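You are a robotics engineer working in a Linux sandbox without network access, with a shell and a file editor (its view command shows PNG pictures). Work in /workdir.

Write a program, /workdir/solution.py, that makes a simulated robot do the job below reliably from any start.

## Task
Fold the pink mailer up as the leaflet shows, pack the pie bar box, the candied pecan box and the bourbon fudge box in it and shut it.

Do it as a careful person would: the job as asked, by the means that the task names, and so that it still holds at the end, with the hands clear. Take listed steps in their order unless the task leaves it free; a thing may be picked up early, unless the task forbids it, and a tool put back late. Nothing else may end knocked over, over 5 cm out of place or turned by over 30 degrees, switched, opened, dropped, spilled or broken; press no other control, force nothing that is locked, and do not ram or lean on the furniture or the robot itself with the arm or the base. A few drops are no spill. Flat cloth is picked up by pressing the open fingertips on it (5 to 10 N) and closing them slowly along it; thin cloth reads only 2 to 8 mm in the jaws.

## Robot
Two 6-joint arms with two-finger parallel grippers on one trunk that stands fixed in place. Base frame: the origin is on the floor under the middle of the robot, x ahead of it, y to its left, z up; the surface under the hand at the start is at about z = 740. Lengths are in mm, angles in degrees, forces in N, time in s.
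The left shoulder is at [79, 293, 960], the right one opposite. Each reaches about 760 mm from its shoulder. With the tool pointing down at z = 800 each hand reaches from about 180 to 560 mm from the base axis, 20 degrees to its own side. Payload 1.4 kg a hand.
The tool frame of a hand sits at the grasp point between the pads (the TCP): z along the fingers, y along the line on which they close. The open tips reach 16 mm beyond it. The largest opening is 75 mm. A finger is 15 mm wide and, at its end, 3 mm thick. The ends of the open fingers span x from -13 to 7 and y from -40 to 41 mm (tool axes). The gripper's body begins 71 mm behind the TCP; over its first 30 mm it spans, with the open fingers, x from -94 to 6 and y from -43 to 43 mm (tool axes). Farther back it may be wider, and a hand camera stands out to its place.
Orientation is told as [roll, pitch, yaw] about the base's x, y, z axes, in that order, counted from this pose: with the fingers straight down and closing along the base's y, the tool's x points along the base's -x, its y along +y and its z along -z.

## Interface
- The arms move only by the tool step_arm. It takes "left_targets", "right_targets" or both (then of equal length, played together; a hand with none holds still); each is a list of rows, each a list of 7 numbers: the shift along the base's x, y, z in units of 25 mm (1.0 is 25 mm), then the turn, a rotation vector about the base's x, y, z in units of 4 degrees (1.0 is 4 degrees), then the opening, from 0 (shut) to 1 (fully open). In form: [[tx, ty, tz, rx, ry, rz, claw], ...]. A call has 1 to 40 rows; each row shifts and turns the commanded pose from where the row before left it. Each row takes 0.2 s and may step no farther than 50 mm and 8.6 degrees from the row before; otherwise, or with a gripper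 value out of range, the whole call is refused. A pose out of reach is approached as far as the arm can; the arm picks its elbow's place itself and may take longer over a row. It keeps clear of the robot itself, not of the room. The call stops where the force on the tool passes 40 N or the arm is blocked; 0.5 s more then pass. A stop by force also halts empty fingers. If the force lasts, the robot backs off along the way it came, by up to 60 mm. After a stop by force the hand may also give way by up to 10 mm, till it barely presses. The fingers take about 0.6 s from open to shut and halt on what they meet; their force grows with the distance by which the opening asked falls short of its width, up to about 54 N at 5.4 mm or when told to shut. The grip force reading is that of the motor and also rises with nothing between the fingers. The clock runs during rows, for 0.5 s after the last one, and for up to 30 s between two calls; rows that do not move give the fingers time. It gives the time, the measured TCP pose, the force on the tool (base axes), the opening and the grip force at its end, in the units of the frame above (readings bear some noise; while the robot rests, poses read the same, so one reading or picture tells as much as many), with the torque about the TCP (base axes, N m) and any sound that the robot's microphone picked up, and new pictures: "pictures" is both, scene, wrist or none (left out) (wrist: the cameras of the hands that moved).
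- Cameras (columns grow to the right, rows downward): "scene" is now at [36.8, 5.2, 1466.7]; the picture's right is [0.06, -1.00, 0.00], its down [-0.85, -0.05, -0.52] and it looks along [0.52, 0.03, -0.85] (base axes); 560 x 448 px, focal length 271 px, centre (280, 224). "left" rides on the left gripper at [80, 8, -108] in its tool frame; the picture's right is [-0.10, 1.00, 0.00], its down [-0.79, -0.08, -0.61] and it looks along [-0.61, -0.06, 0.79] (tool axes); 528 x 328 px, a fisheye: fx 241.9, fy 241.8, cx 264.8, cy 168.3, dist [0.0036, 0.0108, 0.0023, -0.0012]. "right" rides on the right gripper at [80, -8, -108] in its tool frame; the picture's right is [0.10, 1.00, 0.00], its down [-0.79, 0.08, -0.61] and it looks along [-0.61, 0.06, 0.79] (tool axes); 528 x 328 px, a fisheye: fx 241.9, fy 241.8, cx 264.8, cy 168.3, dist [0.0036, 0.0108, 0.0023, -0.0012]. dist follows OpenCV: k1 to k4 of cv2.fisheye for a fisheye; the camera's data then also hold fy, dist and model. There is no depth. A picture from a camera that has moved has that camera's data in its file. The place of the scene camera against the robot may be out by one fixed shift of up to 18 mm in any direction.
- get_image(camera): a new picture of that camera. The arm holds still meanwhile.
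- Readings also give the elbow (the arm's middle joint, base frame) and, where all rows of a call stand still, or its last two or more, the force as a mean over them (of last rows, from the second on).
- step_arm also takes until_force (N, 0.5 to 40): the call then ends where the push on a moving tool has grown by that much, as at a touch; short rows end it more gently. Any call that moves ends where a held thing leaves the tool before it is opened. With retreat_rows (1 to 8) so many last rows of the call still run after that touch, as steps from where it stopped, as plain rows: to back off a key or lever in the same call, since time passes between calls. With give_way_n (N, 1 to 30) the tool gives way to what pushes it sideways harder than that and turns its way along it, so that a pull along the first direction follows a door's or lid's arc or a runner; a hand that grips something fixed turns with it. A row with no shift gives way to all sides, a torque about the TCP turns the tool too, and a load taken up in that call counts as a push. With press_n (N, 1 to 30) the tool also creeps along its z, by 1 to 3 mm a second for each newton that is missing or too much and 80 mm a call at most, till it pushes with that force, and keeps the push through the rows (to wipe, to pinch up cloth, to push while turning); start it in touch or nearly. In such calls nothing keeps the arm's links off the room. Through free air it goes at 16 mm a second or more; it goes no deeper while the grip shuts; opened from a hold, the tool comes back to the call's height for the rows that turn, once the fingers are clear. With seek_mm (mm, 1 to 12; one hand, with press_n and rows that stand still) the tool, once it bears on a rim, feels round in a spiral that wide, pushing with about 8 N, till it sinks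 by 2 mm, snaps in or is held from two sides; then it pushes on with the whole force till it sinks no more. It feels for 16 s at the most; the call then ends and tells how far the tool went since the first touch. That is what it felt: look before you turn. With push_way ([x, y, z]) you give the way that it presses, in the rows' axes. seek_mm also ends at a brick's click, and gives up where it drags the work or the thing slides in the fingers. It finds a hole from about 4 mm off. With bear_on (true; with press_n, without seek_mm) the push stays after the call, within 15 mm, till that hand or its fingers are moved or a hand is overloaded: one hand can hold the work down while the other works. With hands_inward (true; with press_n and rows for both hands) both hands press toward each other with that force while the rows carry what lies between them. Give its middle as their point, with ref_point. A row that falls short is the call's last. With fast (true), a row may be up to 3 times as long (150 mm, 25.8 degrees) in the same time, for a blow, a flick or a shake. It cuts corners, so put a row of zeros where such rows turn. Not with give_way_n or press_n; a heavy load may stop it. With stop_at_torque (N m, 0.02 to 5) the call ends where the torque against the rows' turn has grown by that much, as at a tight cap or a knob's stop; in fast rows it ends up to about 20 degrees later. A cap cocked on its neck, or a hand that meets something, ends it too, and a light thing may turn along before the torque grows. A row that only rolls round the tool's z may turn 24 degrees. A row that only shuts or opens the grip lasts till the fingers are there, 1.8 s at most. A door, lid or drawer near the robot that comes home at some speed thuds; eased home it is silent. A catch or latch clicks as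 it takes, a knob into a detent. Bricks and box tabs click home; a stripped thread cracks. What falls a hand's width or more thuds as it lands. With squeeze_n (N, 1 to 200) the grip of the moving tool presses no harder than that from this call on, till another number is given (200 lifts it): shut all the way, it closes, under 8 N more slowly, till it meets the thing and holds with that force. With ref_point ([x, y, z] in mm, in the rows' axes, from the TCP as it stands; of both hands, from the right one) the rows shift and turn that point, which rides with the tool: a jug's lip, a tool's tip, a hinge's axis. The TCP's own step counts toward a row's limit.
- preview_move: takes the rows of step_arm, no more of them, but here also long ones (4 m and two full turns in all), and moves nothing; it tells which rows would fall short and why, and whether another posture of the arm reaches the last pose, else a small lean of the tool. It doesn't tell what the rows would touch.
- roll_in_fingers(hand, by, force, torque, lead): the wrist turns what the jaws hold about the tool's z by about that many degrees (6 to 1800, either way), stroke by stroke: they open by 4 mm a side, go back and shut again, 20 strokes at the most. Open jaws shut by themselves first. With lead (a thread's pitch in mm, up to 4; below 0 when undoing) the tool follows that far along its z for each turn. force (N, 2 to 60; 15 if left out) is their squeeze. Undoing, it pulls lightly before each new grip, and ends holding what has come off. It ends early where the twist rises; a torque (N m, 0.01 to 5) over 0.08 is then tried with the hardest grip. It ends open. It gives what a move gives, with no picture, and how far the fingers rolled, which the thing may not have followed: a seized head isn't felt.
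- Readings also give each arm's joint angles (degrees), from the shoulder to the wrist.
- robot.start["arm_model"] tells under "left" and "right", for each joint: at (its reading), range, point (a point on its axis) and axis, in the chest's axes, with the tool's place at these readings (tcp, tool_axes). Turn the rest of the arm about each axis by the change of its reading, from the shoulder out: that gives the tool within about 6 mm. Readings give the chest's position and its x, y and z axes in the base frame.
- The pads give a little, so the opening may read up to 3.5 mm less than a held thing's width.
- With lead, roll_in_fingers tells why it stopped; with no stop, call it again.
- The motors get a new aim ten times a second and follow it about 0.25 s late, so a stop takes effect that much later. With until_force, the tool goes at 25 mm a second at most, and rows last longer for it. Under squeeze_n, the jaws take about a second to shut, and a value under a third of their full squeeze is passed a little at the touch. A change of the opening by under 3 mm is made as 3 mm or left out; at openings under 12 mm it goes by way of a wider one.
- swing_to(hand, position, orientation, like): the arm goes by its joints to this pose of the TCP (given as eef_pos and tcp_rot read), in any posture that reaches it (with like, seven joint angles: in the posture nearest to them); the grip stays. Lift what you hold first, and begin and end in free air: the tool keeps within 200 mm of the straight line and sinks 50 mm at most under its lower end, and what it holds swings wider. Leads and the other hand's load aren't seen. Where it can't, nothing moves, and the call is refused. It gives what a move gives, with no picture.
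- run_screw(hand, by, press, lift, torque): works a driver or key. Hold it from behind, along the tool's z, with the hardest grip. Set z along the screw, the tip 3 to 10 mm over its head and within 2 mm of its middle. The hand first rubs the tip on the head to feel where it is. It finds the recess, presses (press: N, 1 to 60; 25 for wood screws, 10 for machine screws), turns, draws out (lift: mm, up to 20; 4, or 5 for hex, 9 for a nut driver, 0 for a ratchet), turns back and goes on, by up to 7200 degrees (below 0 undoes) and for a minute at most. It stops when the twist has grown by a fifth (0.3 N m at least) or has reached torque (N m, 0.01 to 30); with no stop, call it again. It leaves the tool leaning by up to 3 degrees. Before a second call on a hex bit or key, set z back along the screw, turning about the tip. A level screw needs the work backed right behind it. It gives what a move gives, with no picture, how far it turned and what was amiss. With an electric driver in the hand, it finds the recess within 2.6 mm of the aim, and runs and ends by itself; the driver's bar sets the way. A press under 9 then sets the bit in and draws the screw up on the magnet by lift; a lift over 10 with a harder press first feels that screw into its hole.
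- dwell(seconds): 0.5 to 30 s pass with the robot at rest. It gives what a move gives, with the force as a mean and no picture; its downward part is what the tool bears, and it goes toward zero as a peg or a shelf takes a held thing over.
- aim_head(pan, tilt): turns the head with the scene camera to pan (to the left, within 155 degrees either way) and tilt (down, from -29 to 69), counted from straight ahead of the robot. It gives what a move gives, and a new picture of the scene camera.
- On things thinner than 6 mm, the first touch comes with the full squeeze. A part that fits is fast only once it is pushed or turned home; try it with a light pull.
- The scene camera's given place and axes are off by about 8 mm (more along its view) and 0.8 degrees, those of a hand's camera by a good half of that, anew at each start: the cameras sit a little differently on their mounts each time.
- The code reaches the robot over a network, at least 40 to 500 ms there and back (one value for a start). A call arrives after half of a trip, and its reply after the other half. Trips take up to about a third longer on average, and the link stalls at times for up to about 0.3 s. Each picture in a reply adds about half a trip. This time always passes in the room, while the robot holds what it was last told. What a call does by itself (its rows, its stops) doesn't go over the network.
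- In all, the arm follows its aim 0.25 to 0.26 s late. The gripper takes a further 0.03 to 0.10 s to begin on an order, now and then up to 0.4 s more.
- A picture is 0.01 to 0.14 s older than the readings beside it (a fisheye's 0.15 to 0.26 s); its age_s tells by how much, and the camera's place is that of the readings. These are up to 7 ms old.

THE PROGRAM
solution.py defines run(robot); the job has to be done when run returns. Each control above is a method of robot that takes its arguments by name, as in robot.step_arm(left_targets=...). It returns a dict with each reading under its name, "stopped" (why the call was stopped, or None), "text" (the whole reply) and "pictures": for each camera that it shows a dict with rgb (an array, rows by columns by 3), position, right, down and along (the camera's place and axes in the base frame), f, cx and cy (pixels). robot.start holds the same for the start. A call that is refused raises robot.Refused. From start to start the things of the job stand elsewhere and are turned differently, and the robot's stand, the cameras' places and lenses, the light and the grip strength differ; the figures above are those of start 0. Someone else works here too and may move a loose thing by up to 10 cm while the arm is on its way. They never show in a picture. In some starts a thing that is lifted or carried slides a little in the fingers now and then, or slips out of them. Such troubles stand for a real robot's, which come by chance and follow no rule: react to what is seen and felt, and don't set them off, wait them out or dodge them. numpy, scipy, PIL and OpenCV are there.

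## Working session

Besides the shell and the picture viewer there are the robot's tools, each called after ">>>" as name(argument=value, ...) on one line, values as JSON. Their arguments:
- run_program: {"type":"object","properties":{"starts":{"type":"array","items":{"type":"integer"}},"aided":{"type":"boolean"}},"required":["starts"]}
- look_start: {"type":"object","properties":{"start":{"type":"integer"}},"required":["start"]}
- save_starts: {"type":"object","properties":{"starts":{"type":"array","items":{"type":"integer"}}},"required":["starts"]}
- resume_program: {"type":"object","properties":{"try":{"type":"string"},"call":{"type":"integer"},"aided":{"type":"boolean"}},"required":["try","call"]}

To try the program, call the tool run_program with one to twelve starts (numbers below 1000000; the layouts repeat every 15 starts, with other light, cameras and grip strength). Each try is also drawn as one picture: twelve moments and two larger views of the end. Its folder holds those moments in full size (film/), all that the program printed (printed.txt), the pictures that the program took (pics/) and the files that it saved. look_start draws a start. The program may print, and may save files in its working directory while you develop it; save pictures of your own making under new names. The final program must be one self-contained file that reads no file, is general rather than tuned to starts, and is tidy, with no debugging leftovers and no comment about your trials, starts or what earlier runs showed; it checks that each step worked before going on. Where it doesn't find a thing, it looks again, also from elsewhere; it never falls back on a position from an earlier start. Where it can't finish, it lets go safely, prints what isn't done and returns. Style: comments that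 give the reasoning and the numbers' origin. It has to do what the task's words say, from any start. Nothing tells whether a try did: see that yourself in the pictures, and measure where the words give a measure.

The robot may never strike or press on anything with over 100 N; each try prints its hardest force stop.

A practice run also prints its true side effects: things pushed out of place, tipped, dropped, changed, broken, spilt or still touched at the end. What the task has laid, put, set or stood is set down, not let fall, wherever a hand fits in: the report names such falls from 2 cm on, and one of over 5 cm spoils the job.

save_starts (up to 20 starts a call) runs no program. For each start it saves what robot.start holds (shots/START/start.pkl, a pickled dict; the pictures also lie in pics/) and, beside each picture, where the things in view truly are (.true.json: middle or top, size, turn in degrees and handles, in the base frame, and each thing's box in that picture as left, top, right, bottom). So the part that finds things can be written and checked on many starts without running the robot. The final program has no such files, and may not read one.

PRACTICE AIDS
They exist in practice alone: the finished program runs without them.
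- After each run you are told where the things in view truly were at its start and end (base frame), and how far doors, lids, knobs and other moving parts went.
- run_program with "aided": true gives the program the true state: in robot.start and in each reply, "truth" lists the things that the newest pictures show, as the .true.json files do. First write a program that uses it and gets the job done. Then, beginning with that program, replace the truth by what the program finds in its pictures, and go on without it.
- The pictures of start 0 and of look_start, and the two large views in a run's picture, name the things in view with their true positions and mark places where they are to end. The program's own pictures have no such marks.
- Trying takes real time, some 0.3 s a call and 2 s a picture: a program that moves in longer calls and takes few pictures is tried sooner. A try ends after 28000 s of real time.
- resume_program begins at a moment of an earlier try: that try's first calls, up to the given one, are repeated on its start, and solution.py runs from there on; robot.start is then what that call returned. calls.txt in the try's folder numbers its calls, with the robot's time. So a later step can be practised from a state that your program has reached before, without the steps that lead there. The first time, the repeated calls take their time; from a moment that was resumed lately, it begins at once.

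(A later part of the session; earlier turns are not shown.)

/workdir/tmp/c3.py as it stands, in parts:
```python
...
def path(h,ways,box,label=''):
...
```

View /workdir/runs/090_start200/film.png

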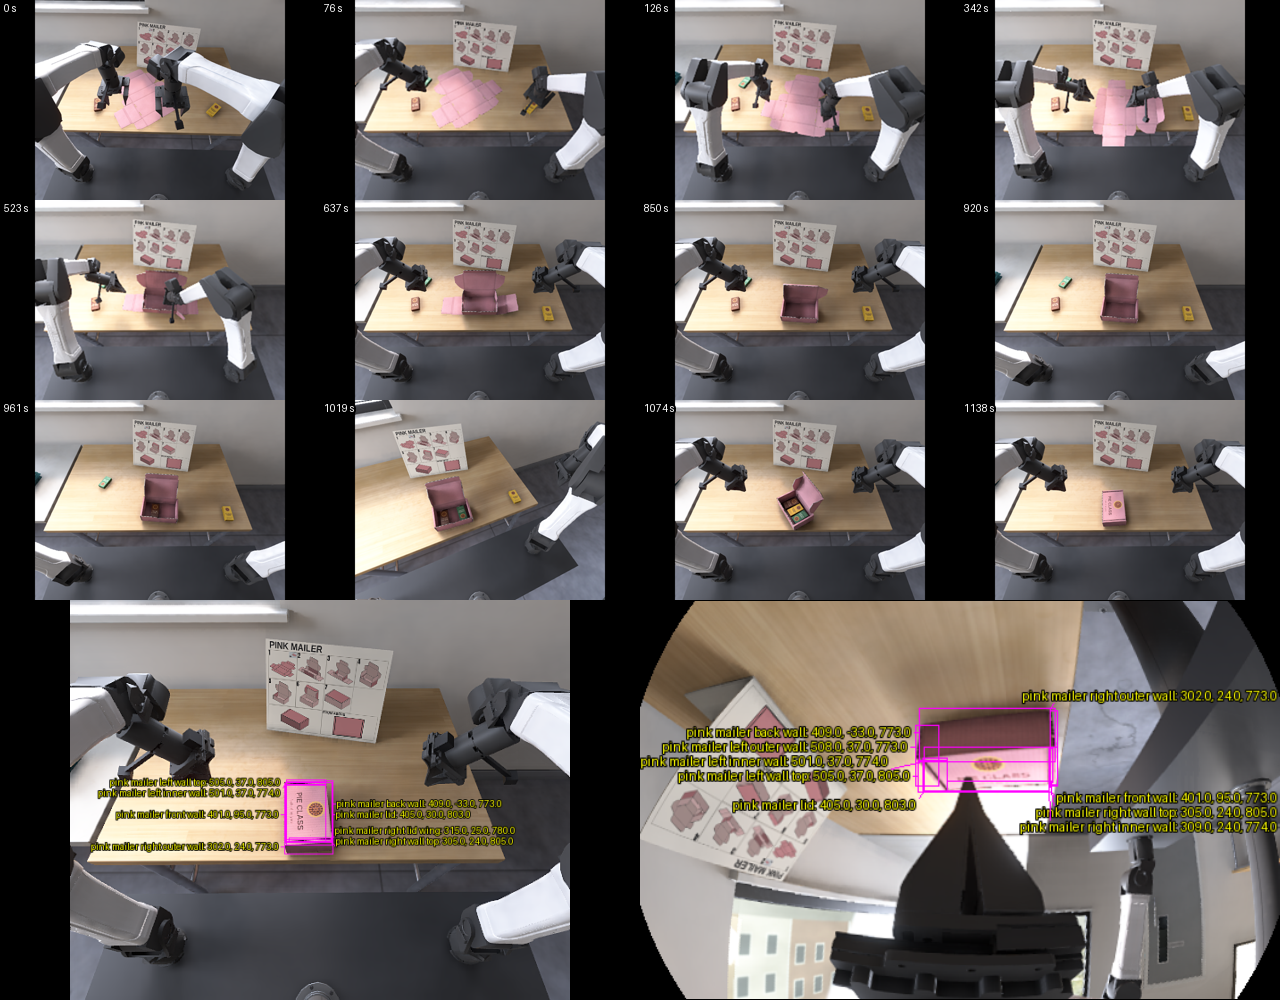

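```bash
cd /workdir && cat > dev/sheet.py <<'EOF'
# contact sheet: last open view and final view of each try of a run
import sys,glob,cv2,numpy as np
T=[]
for d in sorted(glob.glob(f'runs/{sys.argv[1]}_start*')):
    P=sorted(glob.glob(d+'/pics/*_scene.png'))
    a,b=[cv2.imread(p) for p in (P[-3],P[-1])]
    a=cv2.resize(a[150:310,190:370],None,fx=1.25,fy=1.25,interpolation=cv2.INTER_CUBIC); b=cv2.resize(b[90:310,130:430],(272,200),interpolation=cv2.INTER_AREA)
    t=np.hstack([a,b]); cv2.putText(t,d.split('start')[1],(4,18),0,.6,(0,255,255),2); T.append(t)
while len(T)%3: T.append(T[0]*0)
cv2.imwrite('tmp/a.png',np.vstack([np.hstack(T[i:i+3]) for i in range(0,len(T),3)]))
EOF
python3 dev/sheet.py 090; grep -n "stop\|force" runs/090_start207/calls.txt runs/090_start208/calls.txt | head
```

```text
(no output)
```

View /workdir/tmp/a.png

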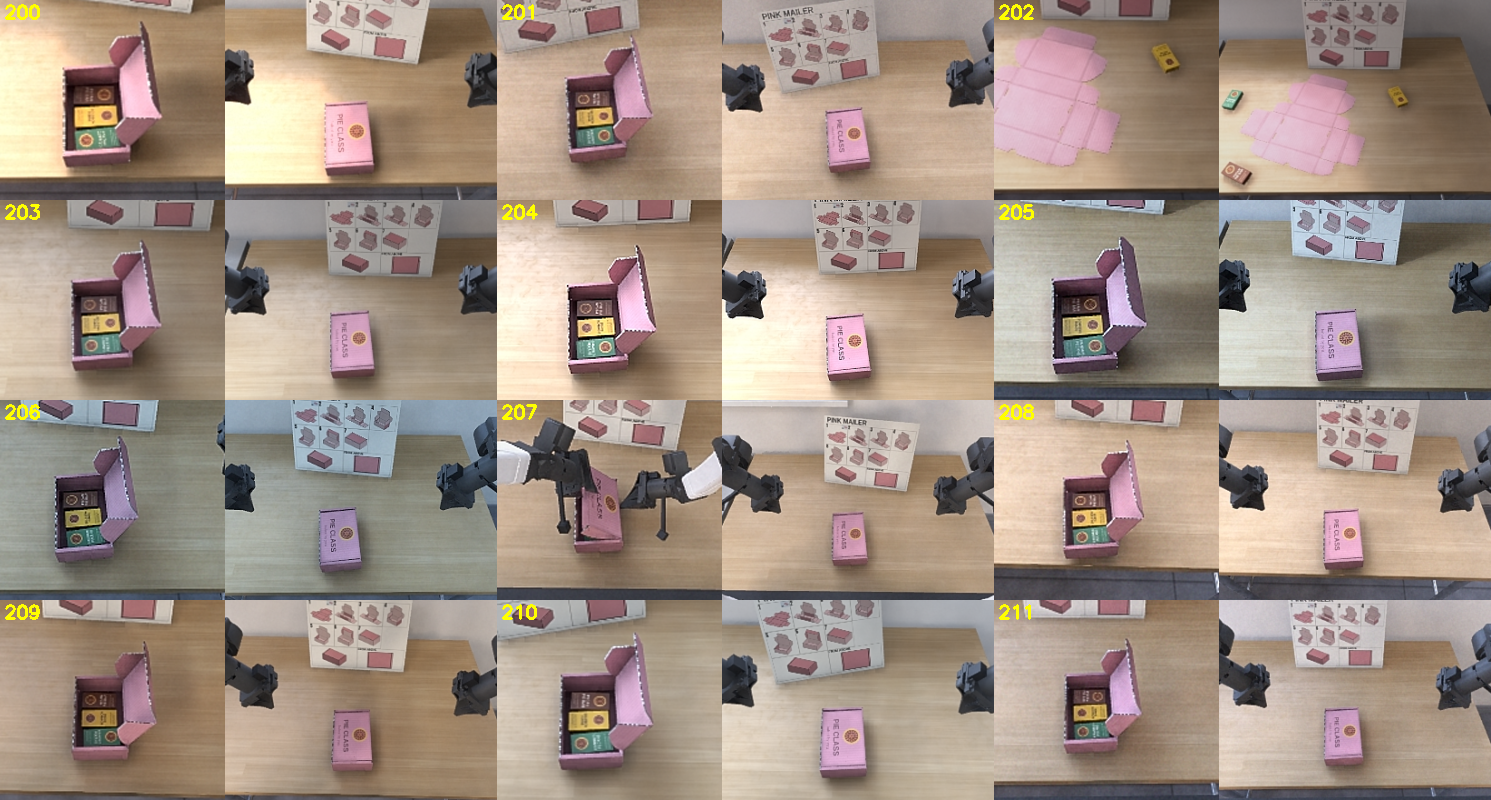

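View /workdir/runs/090_start202/film.png

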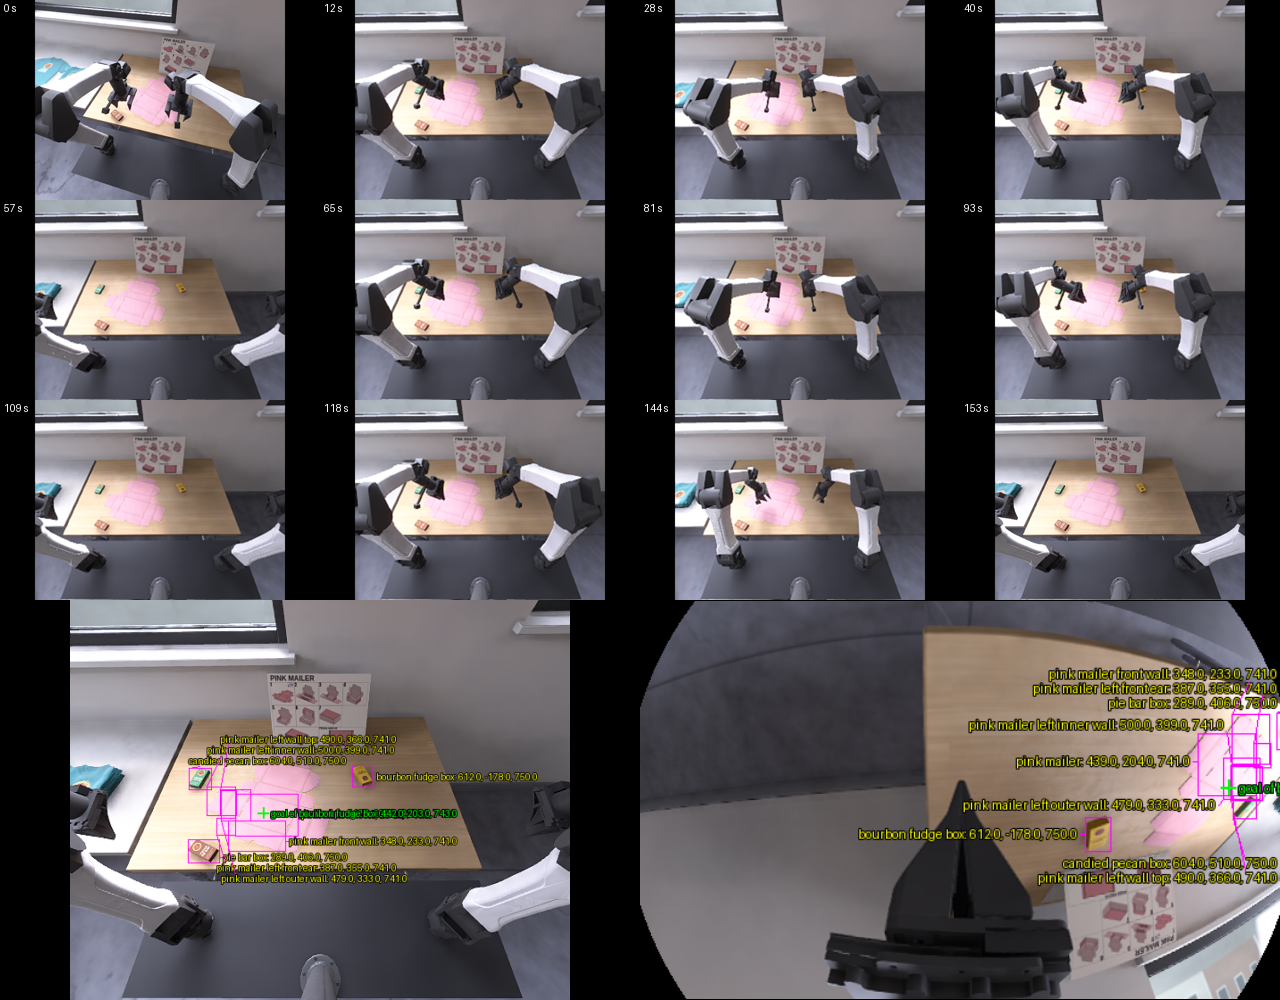

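```bash
cd /workdir && cat > dev/pics.py <<'EOF'
# pics.py RUN/START cam first last [cols] [scale]: sheet of a try's own pictures
import sys,glob,cv2,numpy as np,os
d='runs/'+sys.argv[1].replace('/','_start'); cams=sys.argv[2].split(',')
P=[p for p in sorted(glob.glob(d+'/pics/*.png')) if os.path.basename(p)[4:-4] in cams and int(sys.argv[3])<=int(os.path.basename(p)[:3])<=int(sys.argv[4])]
c=int(sys.argv[5]) if len(sys.argv)>5 else 4; f=float(sys.argv[6]) if len(sys.argv)>6 else .7
T=[]
for p in P:
    a=cv2.imread(p); a=cv2.resize(a,(int(528*f),int(a.shape[0]*528/a.shape[1]*f)),interpolation=cv2.INTER_AREA); cv2.putText(a,os.path.basename(p)[:5],(4,18),0,.6,(0,255,255),2); T.append(a)
h=max(t.shape[0] for t in T); T=[np.pad(t,((0,h-t.shape[0]),(0,0),(0,0))) for t in T]
while len(T)%c: T.append(T[0]*0)
cv2.imwrite('tmp/a.png',np.vstack([np.hstack(T[i:i+c]) for i in range(0,len(T),c)])); print(len(P))
EOF
python3 dev/pics.py 090/202 left,right 3 20 6 .55; ls runs/090_start207/pics | grep scene.png | tail -8; tail -22 runs/090_start207/calls.txt | tr '\n' ';'; cat runs/090_start202/pics/003_left.json
```

```text
24
360_scene.png
361_scene.png
369_scene.png
377_scene.png
385_scene.png
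390_scene.png
391_scene.png
396_scene.png
342 1007.1 s step_arm;343 1010.7 s step_arm;344 1011.9 s step_arm;345 1018.1 s step_arm;346 1019.6 s step_arm;347 1021.0 s step_arm;348 1023.8 s step_arm;349 1027.1 s step_arm;350 1028.9 s step_arm;351 1032.3 s step_arm;352 1033.5 s step_arm;353 1039.7 s step_arm;354 1041.1 s step_arm;355 1046.0 s step_arm;356 1051.1 s step_arm;357 1054.1 s step_arm;358 1055.4 s step_arm;359 1058.5 s step_arm;360 1061.6 s step_arm;361 1069.6 s step_arm;362 1073.7 s step_arm;363 1076.7 s step_arm;{"position": [310.1, 311.6, 995.0], "right": [0.4609, 0.8338, -0.3041], "down": [0.5886, -0.0306, 0.8079], "along": [0.6643, -0.5513, -0.5048], "f": 241.9, "cx": 264.8, "cy": 168.3, "fy": 241.8, "dist": [0.0036, 0.0108, 0.0023, -0.0012], "model": "fisheye", "age_s": 0.225}
```

View /workdir/tmp/a.png

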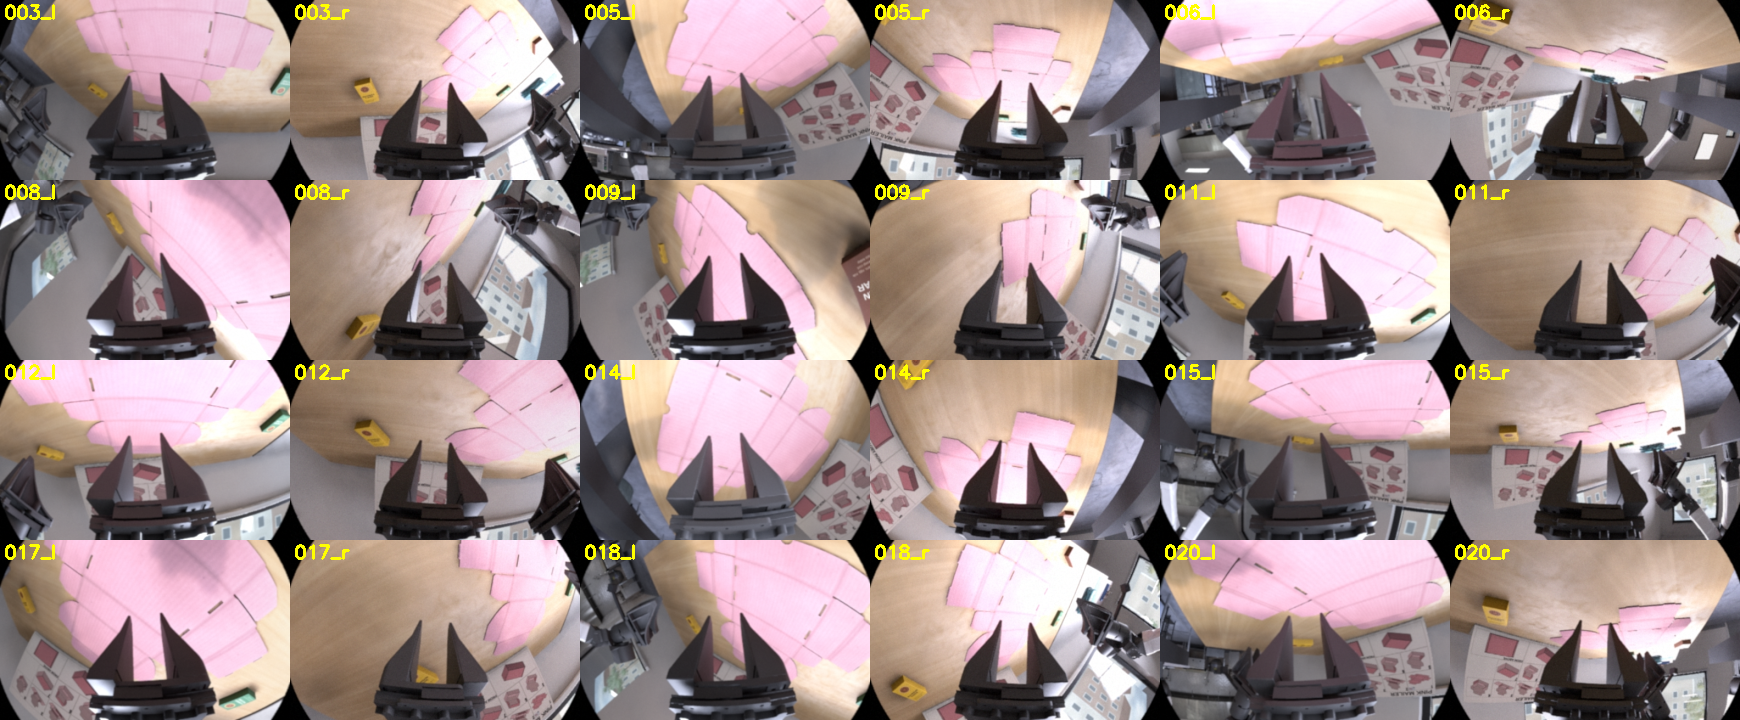

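```bash
cd /workdir && cp solution.py final_090.py && ./mk "CHEAT=False" && python3 dev/pics.py 090/207 scene 377 396 5 .7
```

```text
5
```

>>> run_program(starts=[202,207,208,211,107,108,116,128,212,213,214], aided=true)

```text
start 202: the program ran to its end; ended at 155 s after 45 calls; force stops 0; side effects: none; picture: runs/091_start202/film.png
truly, at the start (base frame, mm): pink mailer middle [439.0, 204.0, 741.0], turned -107.0 degrees; pie bar box middle [289.0, 406.0, 750.0], turned -24.0 degrees; pink mailer inside top [442.0, 203.0, 743.0], turned -107.0 degrees; candied pecan box middle [604.0, 510.0, 750.0], turned -102.0 degrees; bourbon fudge box middle [612.0, -178.0, 750.0], turned 111.0 degrees; pink mailer front wall middle [348.0, 233.0, 741.0], turned to 0.0 degrees (shut 90.0, open 0.0); pink mailer right inner wall middle [377.0, 9.0, 741.0], turned to 0.0 degrees (shut 90.0, open 0.0); pink mailer right wall top middle [388.0, 42.0, 741.0], turned to 0.0 degrees (shut 90.0, open 0.0); pink mailer right front ear middle [310.0, 110.0, 741.0], turned to -0.0 degrees (shut 90.0, open 0.0); pink mailer left front ear middle [387.0, 355.0, 741.0], turned to -0.0 degrees (shut 90.0, open 0.0); pink mailer right outer wall middle [398.0, 75.0, 741.0], turned to 0.0 degrees (shut 90.0, open 0.0); pink mailer left outer wall middle [479.0, 333.0, 741.0], turned to 0.0 degrees (shut 90.0, open 0.0); pink mailer right back ear middle [490.0, 53.0, 741.0], turned to 0.0 degrees (shut 90.0, open 0.0); pink mailer left wall top middle [490.0, 366.0, 741.0], turned to 0.0 degrees (shut 90.0, open 0.0); pink mailer left inner wall middle [500.0, 399.0, 741.0], turned to 0.0 degrees (shut 90.0, open 0.0); pink mailer back wall middle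 [530.0, 176.0, 741.0], turned to -0.0 degrees (shut 90.0, open 0.0)
truly, at the end (base frame, mm): pink mailer middle [439.0, 204.0, 741.0], turned -107.0 degrees; pie bar box middle [289.0, 406.0, 750.0], turned -24.0 degrees; pink mailer inside top [442.0, 203.0, 743.0], turned -107.0 degrees; candied pecan box middle [604.0, 510.0, 750.0], turned -102.0 degrees; bourbon fudge box middle [612.0, -178.0, 750.0], turned 111.0 degrees; pink mailer left front ear middle [387.0, 355.0, 741.0], turned to -0.0 degrees (shut 90.0, open 0.0); pink mailer left inner wall middle [500.0, 399.0, 741.0], turned to 0.0 degrees (shut 90.0, open 0.0); pink mailer left wall top middle [490.0, 366.0, 741.0], turned to 0.0 degrees (shut 90.0, open 0.0); pink mailer left outer wall middle [479.0, 333.0, 741.0], turned to 0.0 degrees (shut 90.0, open 0.0); pink mailer front wall middle [348.0, 233.0, 741.0], turned to 0.0 degrees (shut 90.0, open 0.0)
truly, parts that move: pink mailer front wall turns from 90 (shut) to 0 (open) degrees: 0 at the start, 0 to 0 on the way, 0 at the end; pink mailer right inner wall turns from 90 (shut) to 0 (open) degrees: 0 at the start, 0 to 0 on the way, 0 at the end; pink mailer right wall top turns from 90 (shut) to 0 (open) degrees: 0 at the start, 0 to 0 on the way, 0 at the end; pink mailer right front ear turns from 90 (shut) to 0 (open) degrees: -0 at the start, -0 to -0 on the way, -0 at the end; pink mailer left front ear turns from 90 (shut) to 0 (open) degrees: -0 at the start, -0 to -0 on the way, -0 at the end; pink mailer right outer wall turns from 90 (shut) to 0 (open) degrees: 0 at the start, 0 to 0 on the way, 0 at the end; pink mailer left outer wall turns from 90 (shut) to 0 (open) degrees: 0 at the start, 0 to 0 on the way, 0 at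 the end; pink mailer right back ear turns from 90 (shut) to 0 (open) degrees: 0 at the start, 0 to 0 on the way, 0 at the end
  FAILED 15 calibrate FAILED the calibration pictures disagree
  FAILED 30 calibrate FAILED the calibration pictures disagree
  FAILED 45 calibrate FAILED the calibration pictures disagree
Not done: folding the mailer, packing the pie bar box, packing the candied pecan box, packing the bourbon fudge box, shutting the lid (the calibration pictures disagree).

start 207: the program ran to its end; ended at 1010 s after 345 calls; force stops 0; side effects: none; picture: runs/091_start207/film.png
truly, at the start (base frame, mm): pink mailer middle [363.0, -15.0, 741.0], turned -134.0 degrees; pie bar box middle [307.0, 307.0, 750.0], turned -144.0 degrees; pink mailer inside top [366.0, -18.0, 743.0], turned -134.0 degrees; candied pecan box middle [537.0, 256.0, 750.0], turned 6.0 degrees; bourbon fudge box middle [426.0, -349.0, 750.0], turned 167.0 degrees; pink mailer right outer wall middle [270.0, -113.0, 741.0], turned to 0.0 degrees (shut 90.0, open 0.0); pink mailer right back ear middle [343.0, -173.0, 741.0], turned to 0.0 degrees (shut 90.0, open 0.0); pink mailer right wall top middle [246.0, -138.0, 741.0], turned to 0.0 degrees (shut 90.0, open 0.0); pink mailer right inner wall middle [222.0, -163.0, 741.0], turned to 0.0 degrees (shut 90.0, open 0.0); pink mailer back wall middle [433.0, -81.0, 741.0], turned to -0.0 degrees (shut 90.0, open 0.0); pink mailer right front ear middle [206.0, -43.0, 741.0], turned to -0.0 degrees (shut 90.0, open 0.0); pink mailer front wall middle [294.0, 51.0, 741.0], turned to 0.0 degrees (shut 90.0, open 0.0); pink mailer right lid wing middle [422.0, -230.0, 741.0], turned to 0.0 degrees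 (shut 90.0, open 0.0); pink mailer left front ear middle [384.0, 143.0, 741.0], turned to -0.0 degrees (shut 90.0, open 0.0); pink mailer lid middle [500.0, -146.0, 741.0], turned to 0.0 degrees (shut 90.0, open 0.0); pink mailer left outer wall middle [456.0, 83.0, 741.0], turned to 0.0 degrees (shut 90.0, open 0.0)
truly, at the end (base frame, mm): pink mailer front wall middle [390.0, 98.0, 773.0], turned to 89.2 degrees (shut 90.0, open 0.0); pink mailer tuck flap middle [391.0, 95.0, 772.0], turned to 88.9 degrees (shut 90.0, open 0.0); pink mailer lid middle [395.0, 33.0, 802.0], turned to 90.7 degrees (shut 90.0, open 0.0); pink mailer left wall top middle [495.0, 40.0, 805.0], turned to 83.6 degrees (shut 90.0, open 0.0); pink mailer right wall top middle [295.0, 27.0, 805.0], turned to 82.2 degrees (shut 90.0, open 0.0); pink mailer back wall middle [399.0, -29.0, 773.0], turned to 91.1 degrees (shut 90.0, open 0.0); pink mailer left inner wall middle [491.0, 40.0, 774.0], turned to 95.7 degrees (shut 90.0, open 0.0); pink mailer right inner wall middle [298.0, 28.0, 774.0], turned to 97.1 degrees (shut 90.0, open 0.0); pink mailer left outer wall middle [498.0, 40.0, 773.0], turned to 89.6 degrees (shut 90.0, open 0.0); pink mailer right outer wall middle [291.0, 27.0, 773.0], turned to 89.6 degrees (shut 90.0, open 0.0)
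truly, parts that move: pink mailer right outer wall turns from 90 (shut) to 0 (open) degrees: 0 at the start, 0 to 90.5 on the way, 89.6 at the end; pink mailer right back ear turns from 90 (shut) to 0 (open) degrees: 0 at the start, -38.1 to 155.1 on the way, 89.6 at the end; pink mailer right wall top turns from 90 (shut) to 0 (open) degrees: 0 at the start, -0.1 to 99 on the way, 82.2 at the end; pink mailer right inner wall turns from 90 (shut) to 0 (open) degrees: 0 at the start, 0 to 110.8 on the way, 97.1 at the end; pink mailer back wall turns from 90 (shut) to 0 (open) degrees: -0 at the start, -0.7 to 151.1 on the way, 91.1 at the end; pink mailer right front ear turns from 90 (shut) to 0 (open) degrees: -0 at the start, -68.7 to 166.6 on the way, 89.6 at the end; pink mailer front wall turns from 90 (shut) to 0 (open) degrees: 0 at the start, 0 to 159.2 on the way, 89.2 at the end; pink mailer right lid wing turns from 90 (shut) to 0 (open) degrees: 0 at the start, 0 to 172 on the way, 94.7 at the end
  ! 25 lower:990 stopped in row 8 (right hand): the force on the tool changed by as much as was asked; the commanded 
  ! 36 lower:990 stopped in row 7 (left hand): the force on the tool changed by as much as was asked; the commanded p
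  ! 289 lower:990 stopped in row 8 (left hand): the force on the tool changed by as much as was asked; the commanded p
  ! 301 lower:990 stopped in row 8 (left hand): the force on the tool changed by as much as was asked; the commanded p
  ! 317 lower:990 stopped in row 8 (right hand): the force on the tool changed by as much as was asked; the commanded

start 208: the program ran to its end; ended at 1092 s after 345 calls; force stops 0; side effects: none; picture: runs/091_start208/film.png
truly, at the start (base frame, mm): pink mailer middle [452.0, 54.0, 741.0], turned -124.0 degrees; pie bar box middle [409.0, 417.0, 750.0], turned 73.0 degrees; pink mailer inside top [456.0, 51.0, 743.0], turned -124.0 degrees; candied pecan box middle [692.0, 342.0, 750.0], turned 9.0 degrees; bourbon fudge box middle [503.0, -201.0, 750.0], turned 48.0 degrees; pink mailer right front ear middle [302.0, 0.0, 741.0], turned to -0.0 degrees (shut 90.0, open 0.0); pink mailer right wall top middle [357.0, -87.0, 741.0], turned to 0.0 degrees (shut 90.0, open 0.0); pink mailer right inner wall middle [338.0, -115.0, 741.0], turned to 0.0 degrees (shut 90.0, open 0.0); pink mailer right outer wall middle [377.0, -58.0, 741.0], turned to 0.0 degrees (shut 90.0, open 0.0); pink mailer left front ear middle [446.0, 213.0, 741.0], turned to -0.0 degrees (shut 90.0, open 0.0); pink mailer front wall middle [373.0, 107.0, 741.0], turned to 0.0 degrees (shut 90.0, open 0.0); pink mailer right back ear middle [458.0, -106.0, 741.0], turned to 0.0 degrees (shut 90.0, open 0.0); pink mailer left outer wall middle [528.0, 165.0, 741.0], turned to 0.0 degrees (shut 90.0, open 0.0); pink mailer left wall top middle [548.0, 194.0, 741.0], turned to 0.0 degrees (shut 90.0, open 0.0); pink mailer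 back wall middle [531.0, 0.0, 741.0], turned to -0.0 degrees (shut 90.0, open 0.0); pink mailer left inner wall middle [567.0, 223.0, 741.0], turned to 0.0 degrees (shut 90.0, open 0.0)
truly, at the end (base frame, mm): pink mailer front wall middle [396.0, 106.0, 773.0], turned to 89.3 degrees (shut 90.0, open 0.0); pink mailer lid middle [402.0, 41.0, 802.0], turned to 91.0 degrees (shut 90.0, open 0.0); pink mailer left wall top middle [502.0, 51.0, 805.0], turned to 82.8 degrees (shut 90.0, open 0.0); pink mailer right wall top middle [302.0, 32.0, 805.0], turned to 82.9 degrees (shut 90.0, open 0.0); pink mailer back wall middle [408.0, -21.0, 773.0], turned to 91.1 degrees (shut 90.0, open 0.0); pink mailer left inner wall middle [498.0, 51.0, 774.0], turned to 96.5 degrees (shut 90.0, open 0.0); pink mailer right inner wall middle [306.0, 32.0, 774.0], turned to 96.4 degrees (shut 90.0, open 0.0); pink mailer left outer wall middle [505.0, 52.0, 773.0], turned to 89.6 degrees (shut 90.0, open 0.0); pink mailer right outer wall middle [299.0, 32.0, 773.0], turned to 89.6 degrees (shut 90.0, open 0.0)
truly, parts that move: pink mailer right front ear turns from 90 (shut) to 0 (open) degrees: -0 at the start, -66.5 to 165.6 on the way, 89.6 at the end; pink mailer right wall top turns from 90 (shut) to 0 (open) degrees: 0 at the start, -0.1 to 99.4 on the way, 82.9 at the end; pink mailer right inner wall turns from 90 (shut) to 0 (open) degrees: 0 at the start, 0 to 110.6 on the way, 96.4 at the end; pink mailer right outer wall turns from 90 (shut) to 0 (open) degrees: 0 at the start, 0 to 90.4 on the way, 89.6 at the end; pink mailer left front ear turns from 90 (shut) to 0 (open) degrees: -0 at the start, -66.5 to 165.8 on the way, 89.6 at the end; pink mailer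 front wall turns from 90 (shut) to 0 (open) degrees: 0 at the start, 0 to 158.5 on the way, 89.3 at the end; pink mailer right back ear turns from 90 (shut) to 0 (open) degrees: 0 at the start, -53.9 to 156.7 on the way, 90 at the end; pink mailer left outer wall turns from 90 (shut) to 0 (open) degrees: 0 at the start, -0.1 to 90.4 on the way, 89.6 at the end
  ! 48 lower:990 stopped in row 8 (right hand): the force on the tool changed by as much as was asked; the commanded 
  ! 289 lower:990 stopped in row 8 (left hand): the force on the tool changed by as much as was asked; the commanded p
  ! 301 lower:990 stopped in row 8 (left hand): the force on the tool changed by as much as was asked; the commanded p
  ! 317 lower:990 stopped in row 8 (right hand): the force on the tool changed by as much as was asked; the commanded

start 211: the program ran to its end; ended at 1006 s after 337 calls; force stops 0; side effects: none; picture: runs/091_start211/film.png
truly, at the start (base frame, mm): pink mailer middle [386.0, 111.0, 741.0], turned -154.0 degrees; pie bar box middle [444.0, 466.0, 750.0], turned -123.0 degrees; pink mailer inside top [388.0, 107.0, 743.0], turned -154.0 degrees; candied pecan box middle [369.0, 318.0, 750.0], turned 156.0 degrees; bourbon fudge box middle [318.0, -193.0, 750.0], turned 99.0 degrees; pink mailer right back ear middle [311.0, -30.0, 741.0], turned to 0.0 degrees (shut 90.0, open 0.0); pink mailer right wall top middle [233.0, 37.0, 741.0], turned to -0.0 degrees (shut 90.0, open 0.0); pink mailer right outer wall middle [264.0, 52.0, 741.0], turned to -0.0 degrees (shut 90.0, open 0.0); pink mailer right inner wall middle [202.0, 23.0, 741.0], turned to -0.0 degrees (shut 90.0, open 0.0); pink mailer right lid wing middle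 [364.0, -111.0, 741.0], turned to 0.0 degrees (shut 90.0, open 0.0); pink mailer back wall middle [427.0, 24.0, 741.0], turned to -0.0 degrees (shut 90.0, open 0.0); pink mailer front wall middle [345.0, 197.0, 741.0], turned to 0.0 degrees (shut 90.0, open 0.0); pink mailer right front ear middle [229.0, 140.0, 741.0], turned to -0.0 degrees (shut 90.0, open 0.0); pink mailer left front ear middle [461.0, 251.0, 741.0], turned to -0.0 degrees (shut 90.0, open 0.0); pink mailer lid middle [468.0, -60.0, 741.0], turned to -0.0 degrees (shut 90.0, open 0.0); pink mailer left outer wall middle [508.0, 169.0, 741.0], turned to 0.0 degrees (shut 90.0, open 0.0)
truly, at the end (base frame, mm): pink mailer front wall middle [399.0, 99.0, 773.0], turned to 89.2 degrees (shut 90.0, open 0.0); pink mailer lid middle [402.0, 34.0, 802.0], turned to 90.9 degrees (shut 90.0, open 0.0); pink mailer left wall top middle [502.0, 39.0, 805.0], turned to 83.3 degrees (shut 90.0, open 0.0); pink mailer right wall top middle [302.0, 29.0, 805.0], turned to 84.1 degrees (shut 90.0, open 0.0); pink mailer back wall middle [405.0, -29.0, 773.0], turned to 91.2 degrees (shut 90.0, open 0.0); pink mailer left inner wall middle [498.0, 39.0, 774.0], turned to 96.0 degrees (shut 90.0, open 0.0); pink mailer right inner wall middle [306.0, 29.0, 774.0], turned to 95.2 degrees (shut 90.0, open 0.0); pink mailer left outer wall middle [505.0, 40.0, 773.0], turned to 89.6 degrees (shut 90.0, open 0.0); pink mailer right outer wall middle [299.0, 29.0, 773.0], turned to 89.6 degrees (shut 90.0, open 0.0)
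truly, parts that move: pink mailer right back ear turns from 90 (shut) to 0 (open) degrees: 0 at the start, -46.1 to 161.2 on the way, 89.6 at the end; pink mailer right wall top turns from 90 (shut) to 0 (open) degrees: -0 at the start, -0 to 99.8 on the way, 84.1 at the end; pink mailer right outer wall turns from 90 (shut) to 0 (open) degrees: -0 at the start, -0.1 to 90.4 on the way, 89.6 at the end; pink mailer right inner wall turns from 90 (shut) to 0 (open) degrees: -0 at the start, -0 to 107.9 on the way, 95.2 at the end; pink mailer right lid wing turns from 90 (shut) to 0 (open) degrees: 0 at the start, 0 to 172 on the way, 95.1 at the end; pink mailer back wall turns from 90 (shut) to 0 (open) degrees: -0 at the start, -0.8 to 153.2 on the way, 91.2 at the end; pink mailer front wall turns from 90 (shut) to 0 (open) degrees: 0 at the start, 0 to 157.9 on the way, 89.2 at the end; pink mailer right front ear turns from 90 (shut) to 0 (open) degrees: -0 at the start, -65.6 to 164.6 on the way, 89.6 at the end
  ! 25 lower:990 stopped in row 8 (left hand): the force on the tool changed by as much as was asked; the commanded p
  ! 36 lower:990 stopped in row 8 (right hand): the force on the tool changed by as much as was asked; the commanded 
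  ! 279 lower:990 stopped in row 8 (left hand): the force on the tool changed by as much as was asked; the commanded p
  ! 291 lower:990 stopped in row 8 (left hand): the force on the tool changed by as much as was asked; the commanded p
  ! 307 lower:990 stopped in row 8 (right hand): the force on the tool changed by as much as was asked; the commanded

start 107: the program ran to its end; ended at 1222 s after 367 calls; force stops 0; side effects: none; picture: runs/091_start107/film.png
truly, at the start (base frame, mm): pink mailer middle [334.0, -128.0, 741.0], turned -79.0 degrees; pie bar box middle [298.0, 241.0, 750.0], turned -110.0 degrees; pink mailer inside top [338.0, -127.0, 743.0], turned -79.0 degrees; candied pecan box middle [446.0, 277.0, 750.0], turned 151.0 degrees; bourbon fudge box middle [596.0, -369.0, 750.0], turned 130.0 degrees; pink mailer left inner wall middle [297.0, 73.0, 741.0], turned to 0.0 degrees (shut 90.0, open 0.0); pink mailer left wall top middle [303.0, 39.0, 741.0], turned to 0.0 degrees (shut 90.0, open 0.0); pink mailer left outer wall middle [310.0, 5.0, 741.0], turned to 0.0 degrees (shut 90.0, open 0.0); pink mailer left back ear middle [403.0, 16.0, 741.0], turned to 0.0 degrees (shut 90.0, open 0.0); pink mailer left front ear middle [218.0, -18.0, 741.0], turned to -0.0 degrees (shut 90.0, open 0.0); pink mailer front wall middle [241.0, -145.0, 741.0], turned to 0.0 degrees (shut 90.0, open 0.0); pink mailer left lid wing middle [501.0, 21.0, 741.0], turned to 0.0 degrees (shut 90.0, open 0.0); pink mailer back wall middle [428.0, -110.0, 741.0], turned to -0.0 degrees (shut 90.0, open 0.0); pink mailer right outer wall middle [359.0, -260.0, 741.0], turned to 0.0 degrees (shut 90.0, open 0.0); pink mailer right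 front ear middle [265.0, -271.0, 741.0], turned to -0.0 degrees (shut 90.0, open 0.0); pink mailer right wall top middle [365.0, -295.0, 741.0], turned to 0.0 degrees (shut 90.0, open 0.0)
truly, at the end (base frame, mm): pink mailer front wall middle [387.0, 108.0, 773.0], turned to 89.2 degrees (shut 90.0, open 0.0); pink mailer lid middle [392.0, 43.0, 802.0], turned to 90.9 degrees (shut 90.0, open 0.0); pink mailer left wall top middle [492.0, 52.0, 805.0], turned to 82.5 degrees (shut 90.0, open 0.0); pink mailer right wall top middle [292.0, 35.0, 805.0], turned to 81.6 degrees (shut 90.0, open 0.0); pink mailer right lid wing middle [302.0, 36.0, 779.0], turned to 95.1 degrees (shut 90.0, open 0.0); pink mailer left inner wall middle [488.0, 51.0, 774.0], turned to 96.8 degrees (shut 90.0, open 0.0); pink mailer back wall middle [397.0, -20.0, 773.0], turned to 91.2 degrees (shut 90.0, open 0.0); pink mailer right inner wall middle [296.0, 36.0, 774.0], turned to 97.7 degrees (shut 90.0, open 0.0); pink mailer left outer wall middle [495.0, 52.0, 773.0], turned to 89.6 degrees (shut 90.0, open 0.0); pink mailer right outer wall middle [289.0, 35.0, 773.0], turned to 89.6 degrees (shut 90.0, open 0.0)
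truly, parts that move: pink mailer left inner wall turns from 90 (shut) to 0 (open) degrees: 0 at the start, 0 to 110.1 on the way, 96.8 at the end; pink mailer left wall top turns from 90 (shut) to 0 (open) degrees: 0 at the start, -0.3 to 99.9 on the way, 82.5 at the end; pink mailer left outer wall turns from 90 (shut) to 0 (open) degrees: 0 at the start, -0.1 to 90.4 on the way, 89.6 at the end; pink mailer left back ear turns from 90 (shut) to 0 (open) degrees: 0 at the start, -32.6 to 151.8 on the way, 89.6 at the end; pink mailer left front ear turns from 90 (shut) to 0 (open) degrees: -0 at the start, -65.4 to 166.5 on the way, 89.6 at the end; pink mailer front wall turns from 90 (shut) to 0 (open) degrees: 0 at the start, 0 to 158.1 on the way, 89.2 at the end; pink mailer left lid wing turns from 90 (shut) to 0 (open) degrees: 0 at the start, 0 to 172 on the way, 94.9 at the end; pink mailer back wall turns from 90 (shut) to 0 (open) degrees: -0 at the start, -1 to 149.6 on the way, 91.2 at the end
  ! 310 lower:990 stopped in row 8 (left hand): the force on the tool changed by as much as was asked; the commanded p
  ! 322 lower:990 stopped in row 8 (left hand): the force on the tool changed by as much as was asked; the commanded p
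  ! 338 lower:990 stopped in row 8 (right hand): the force on the tool changed by as much as was asked; the commanded

start 108: the program ran to its end; ended at 1103 s after 364 calls; force stops 0; side effects: none; picture: runs/091_start108/film.png
truly, at the start (base frame, mm): pink mailer middle [358.0, 141.0, 741.0], turned -97.0 degrees; pie bar box middle [598.0, 341.0, 750.0], turned -14.0 degrees; pink mailer inside top [362.0, 141.0, 743.0], turned -97.0 degrees; candied pecan box middle [505.0, 542.0, 750.0], turned -119.0 degrees; bourbon fudge box middle [289.0, -182.0, 750.0], turned 113.0 degrees; pink mailer right front ear middle [249.0, 25.0, 741.0], turned to -0.0 degrees (shut 90.0, open 0.0); pink mailer right wall top middle [338.0, -27.0, 741.0], turned to 0.0 degrees (shut 90.0, open 0.0); pink mailer right outer wall middle [342.0, 7.0, 741.0], turned to 0.0 degrees (shut 90.0, open 0.0); pink mailer right inner wall middle [334.0, -61.0, 741.0], turned to 0.0 degrees (shut 90.0, open 0.0); pink mailer front wall middle [263.0, 152.0, 741.0], turned to 0.0 degrees (shut 90.0, open 0.0); pink mailer right back ear middle [437.0, 3.0, 741.0], turned to 0.0 degrees (shut 90.0, open 0.0); pink mailer left front ear middle [279.0, 280.0, 741.0], turned to -0.0 degrees (shut 90.0, open 0.0); pink mailer left outer wall middle [374.0, 275.0, 741.0], turned to 0.0 degrees (shut 90.0, open 0.0); pink mailer left wall top middle [378.0, 310.0, 741.0], turned to 0.0 degrees (shut 90.0, open 0.0); pink mailer left inner wall middle [382.0, 344.0, 741.0], turned to 0.0 degrees (shut 90.0, open 0.0); pink mailer back wall middle [453.0, 130.0, 741.0], turned to -0.0 degrees (shut 90.0, open 0.0)
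truly, at the end (base frame, mm): pink mailer front wall middle [394.0, 98.0, 773.0], turned to 89.2 degrees (shut 90.0, open 0.0); pink mailer lid middle [398.0, 33.0, 802.0], turned to 90.8 degrees (shut 90.0, open 0.0); pink mailer left wall top middle [498.0, 40.0, 805.0], turned to 82.4 degrees (shut 90.0, open 0.0); pink mailer right wall top middle [298.0, 27.0, 805.0], turned to 82.2 degrees (shut 90.0, open 0.0); pink mailer back wall middle [402.0, -30.0, 773.0], turned to 91.2 degrees (shut 90.0, open 0.0); pink mailer left inner wall middle [494.0, 39.0, 774.0], turned to 96.9 degrees (shut 90.0, open 0.0); pink mailer right inner wall middle [302.0, 27.0, 774.0], turned to 97.0 degrees (shut 90.0, open 0.0); pink mailer left outer wall middle [501.0, 40.0, 773.0], turned to 89.6 degrees (shut 90.0, open 0.0); pink mailer right outer wall middle [295.0, 27.0, 773.0], turned to 89.6 degrees (shut 90.0, open 0.0); leaflet middle [805.0, 240.0, 873.0], turned -100.0 degrees
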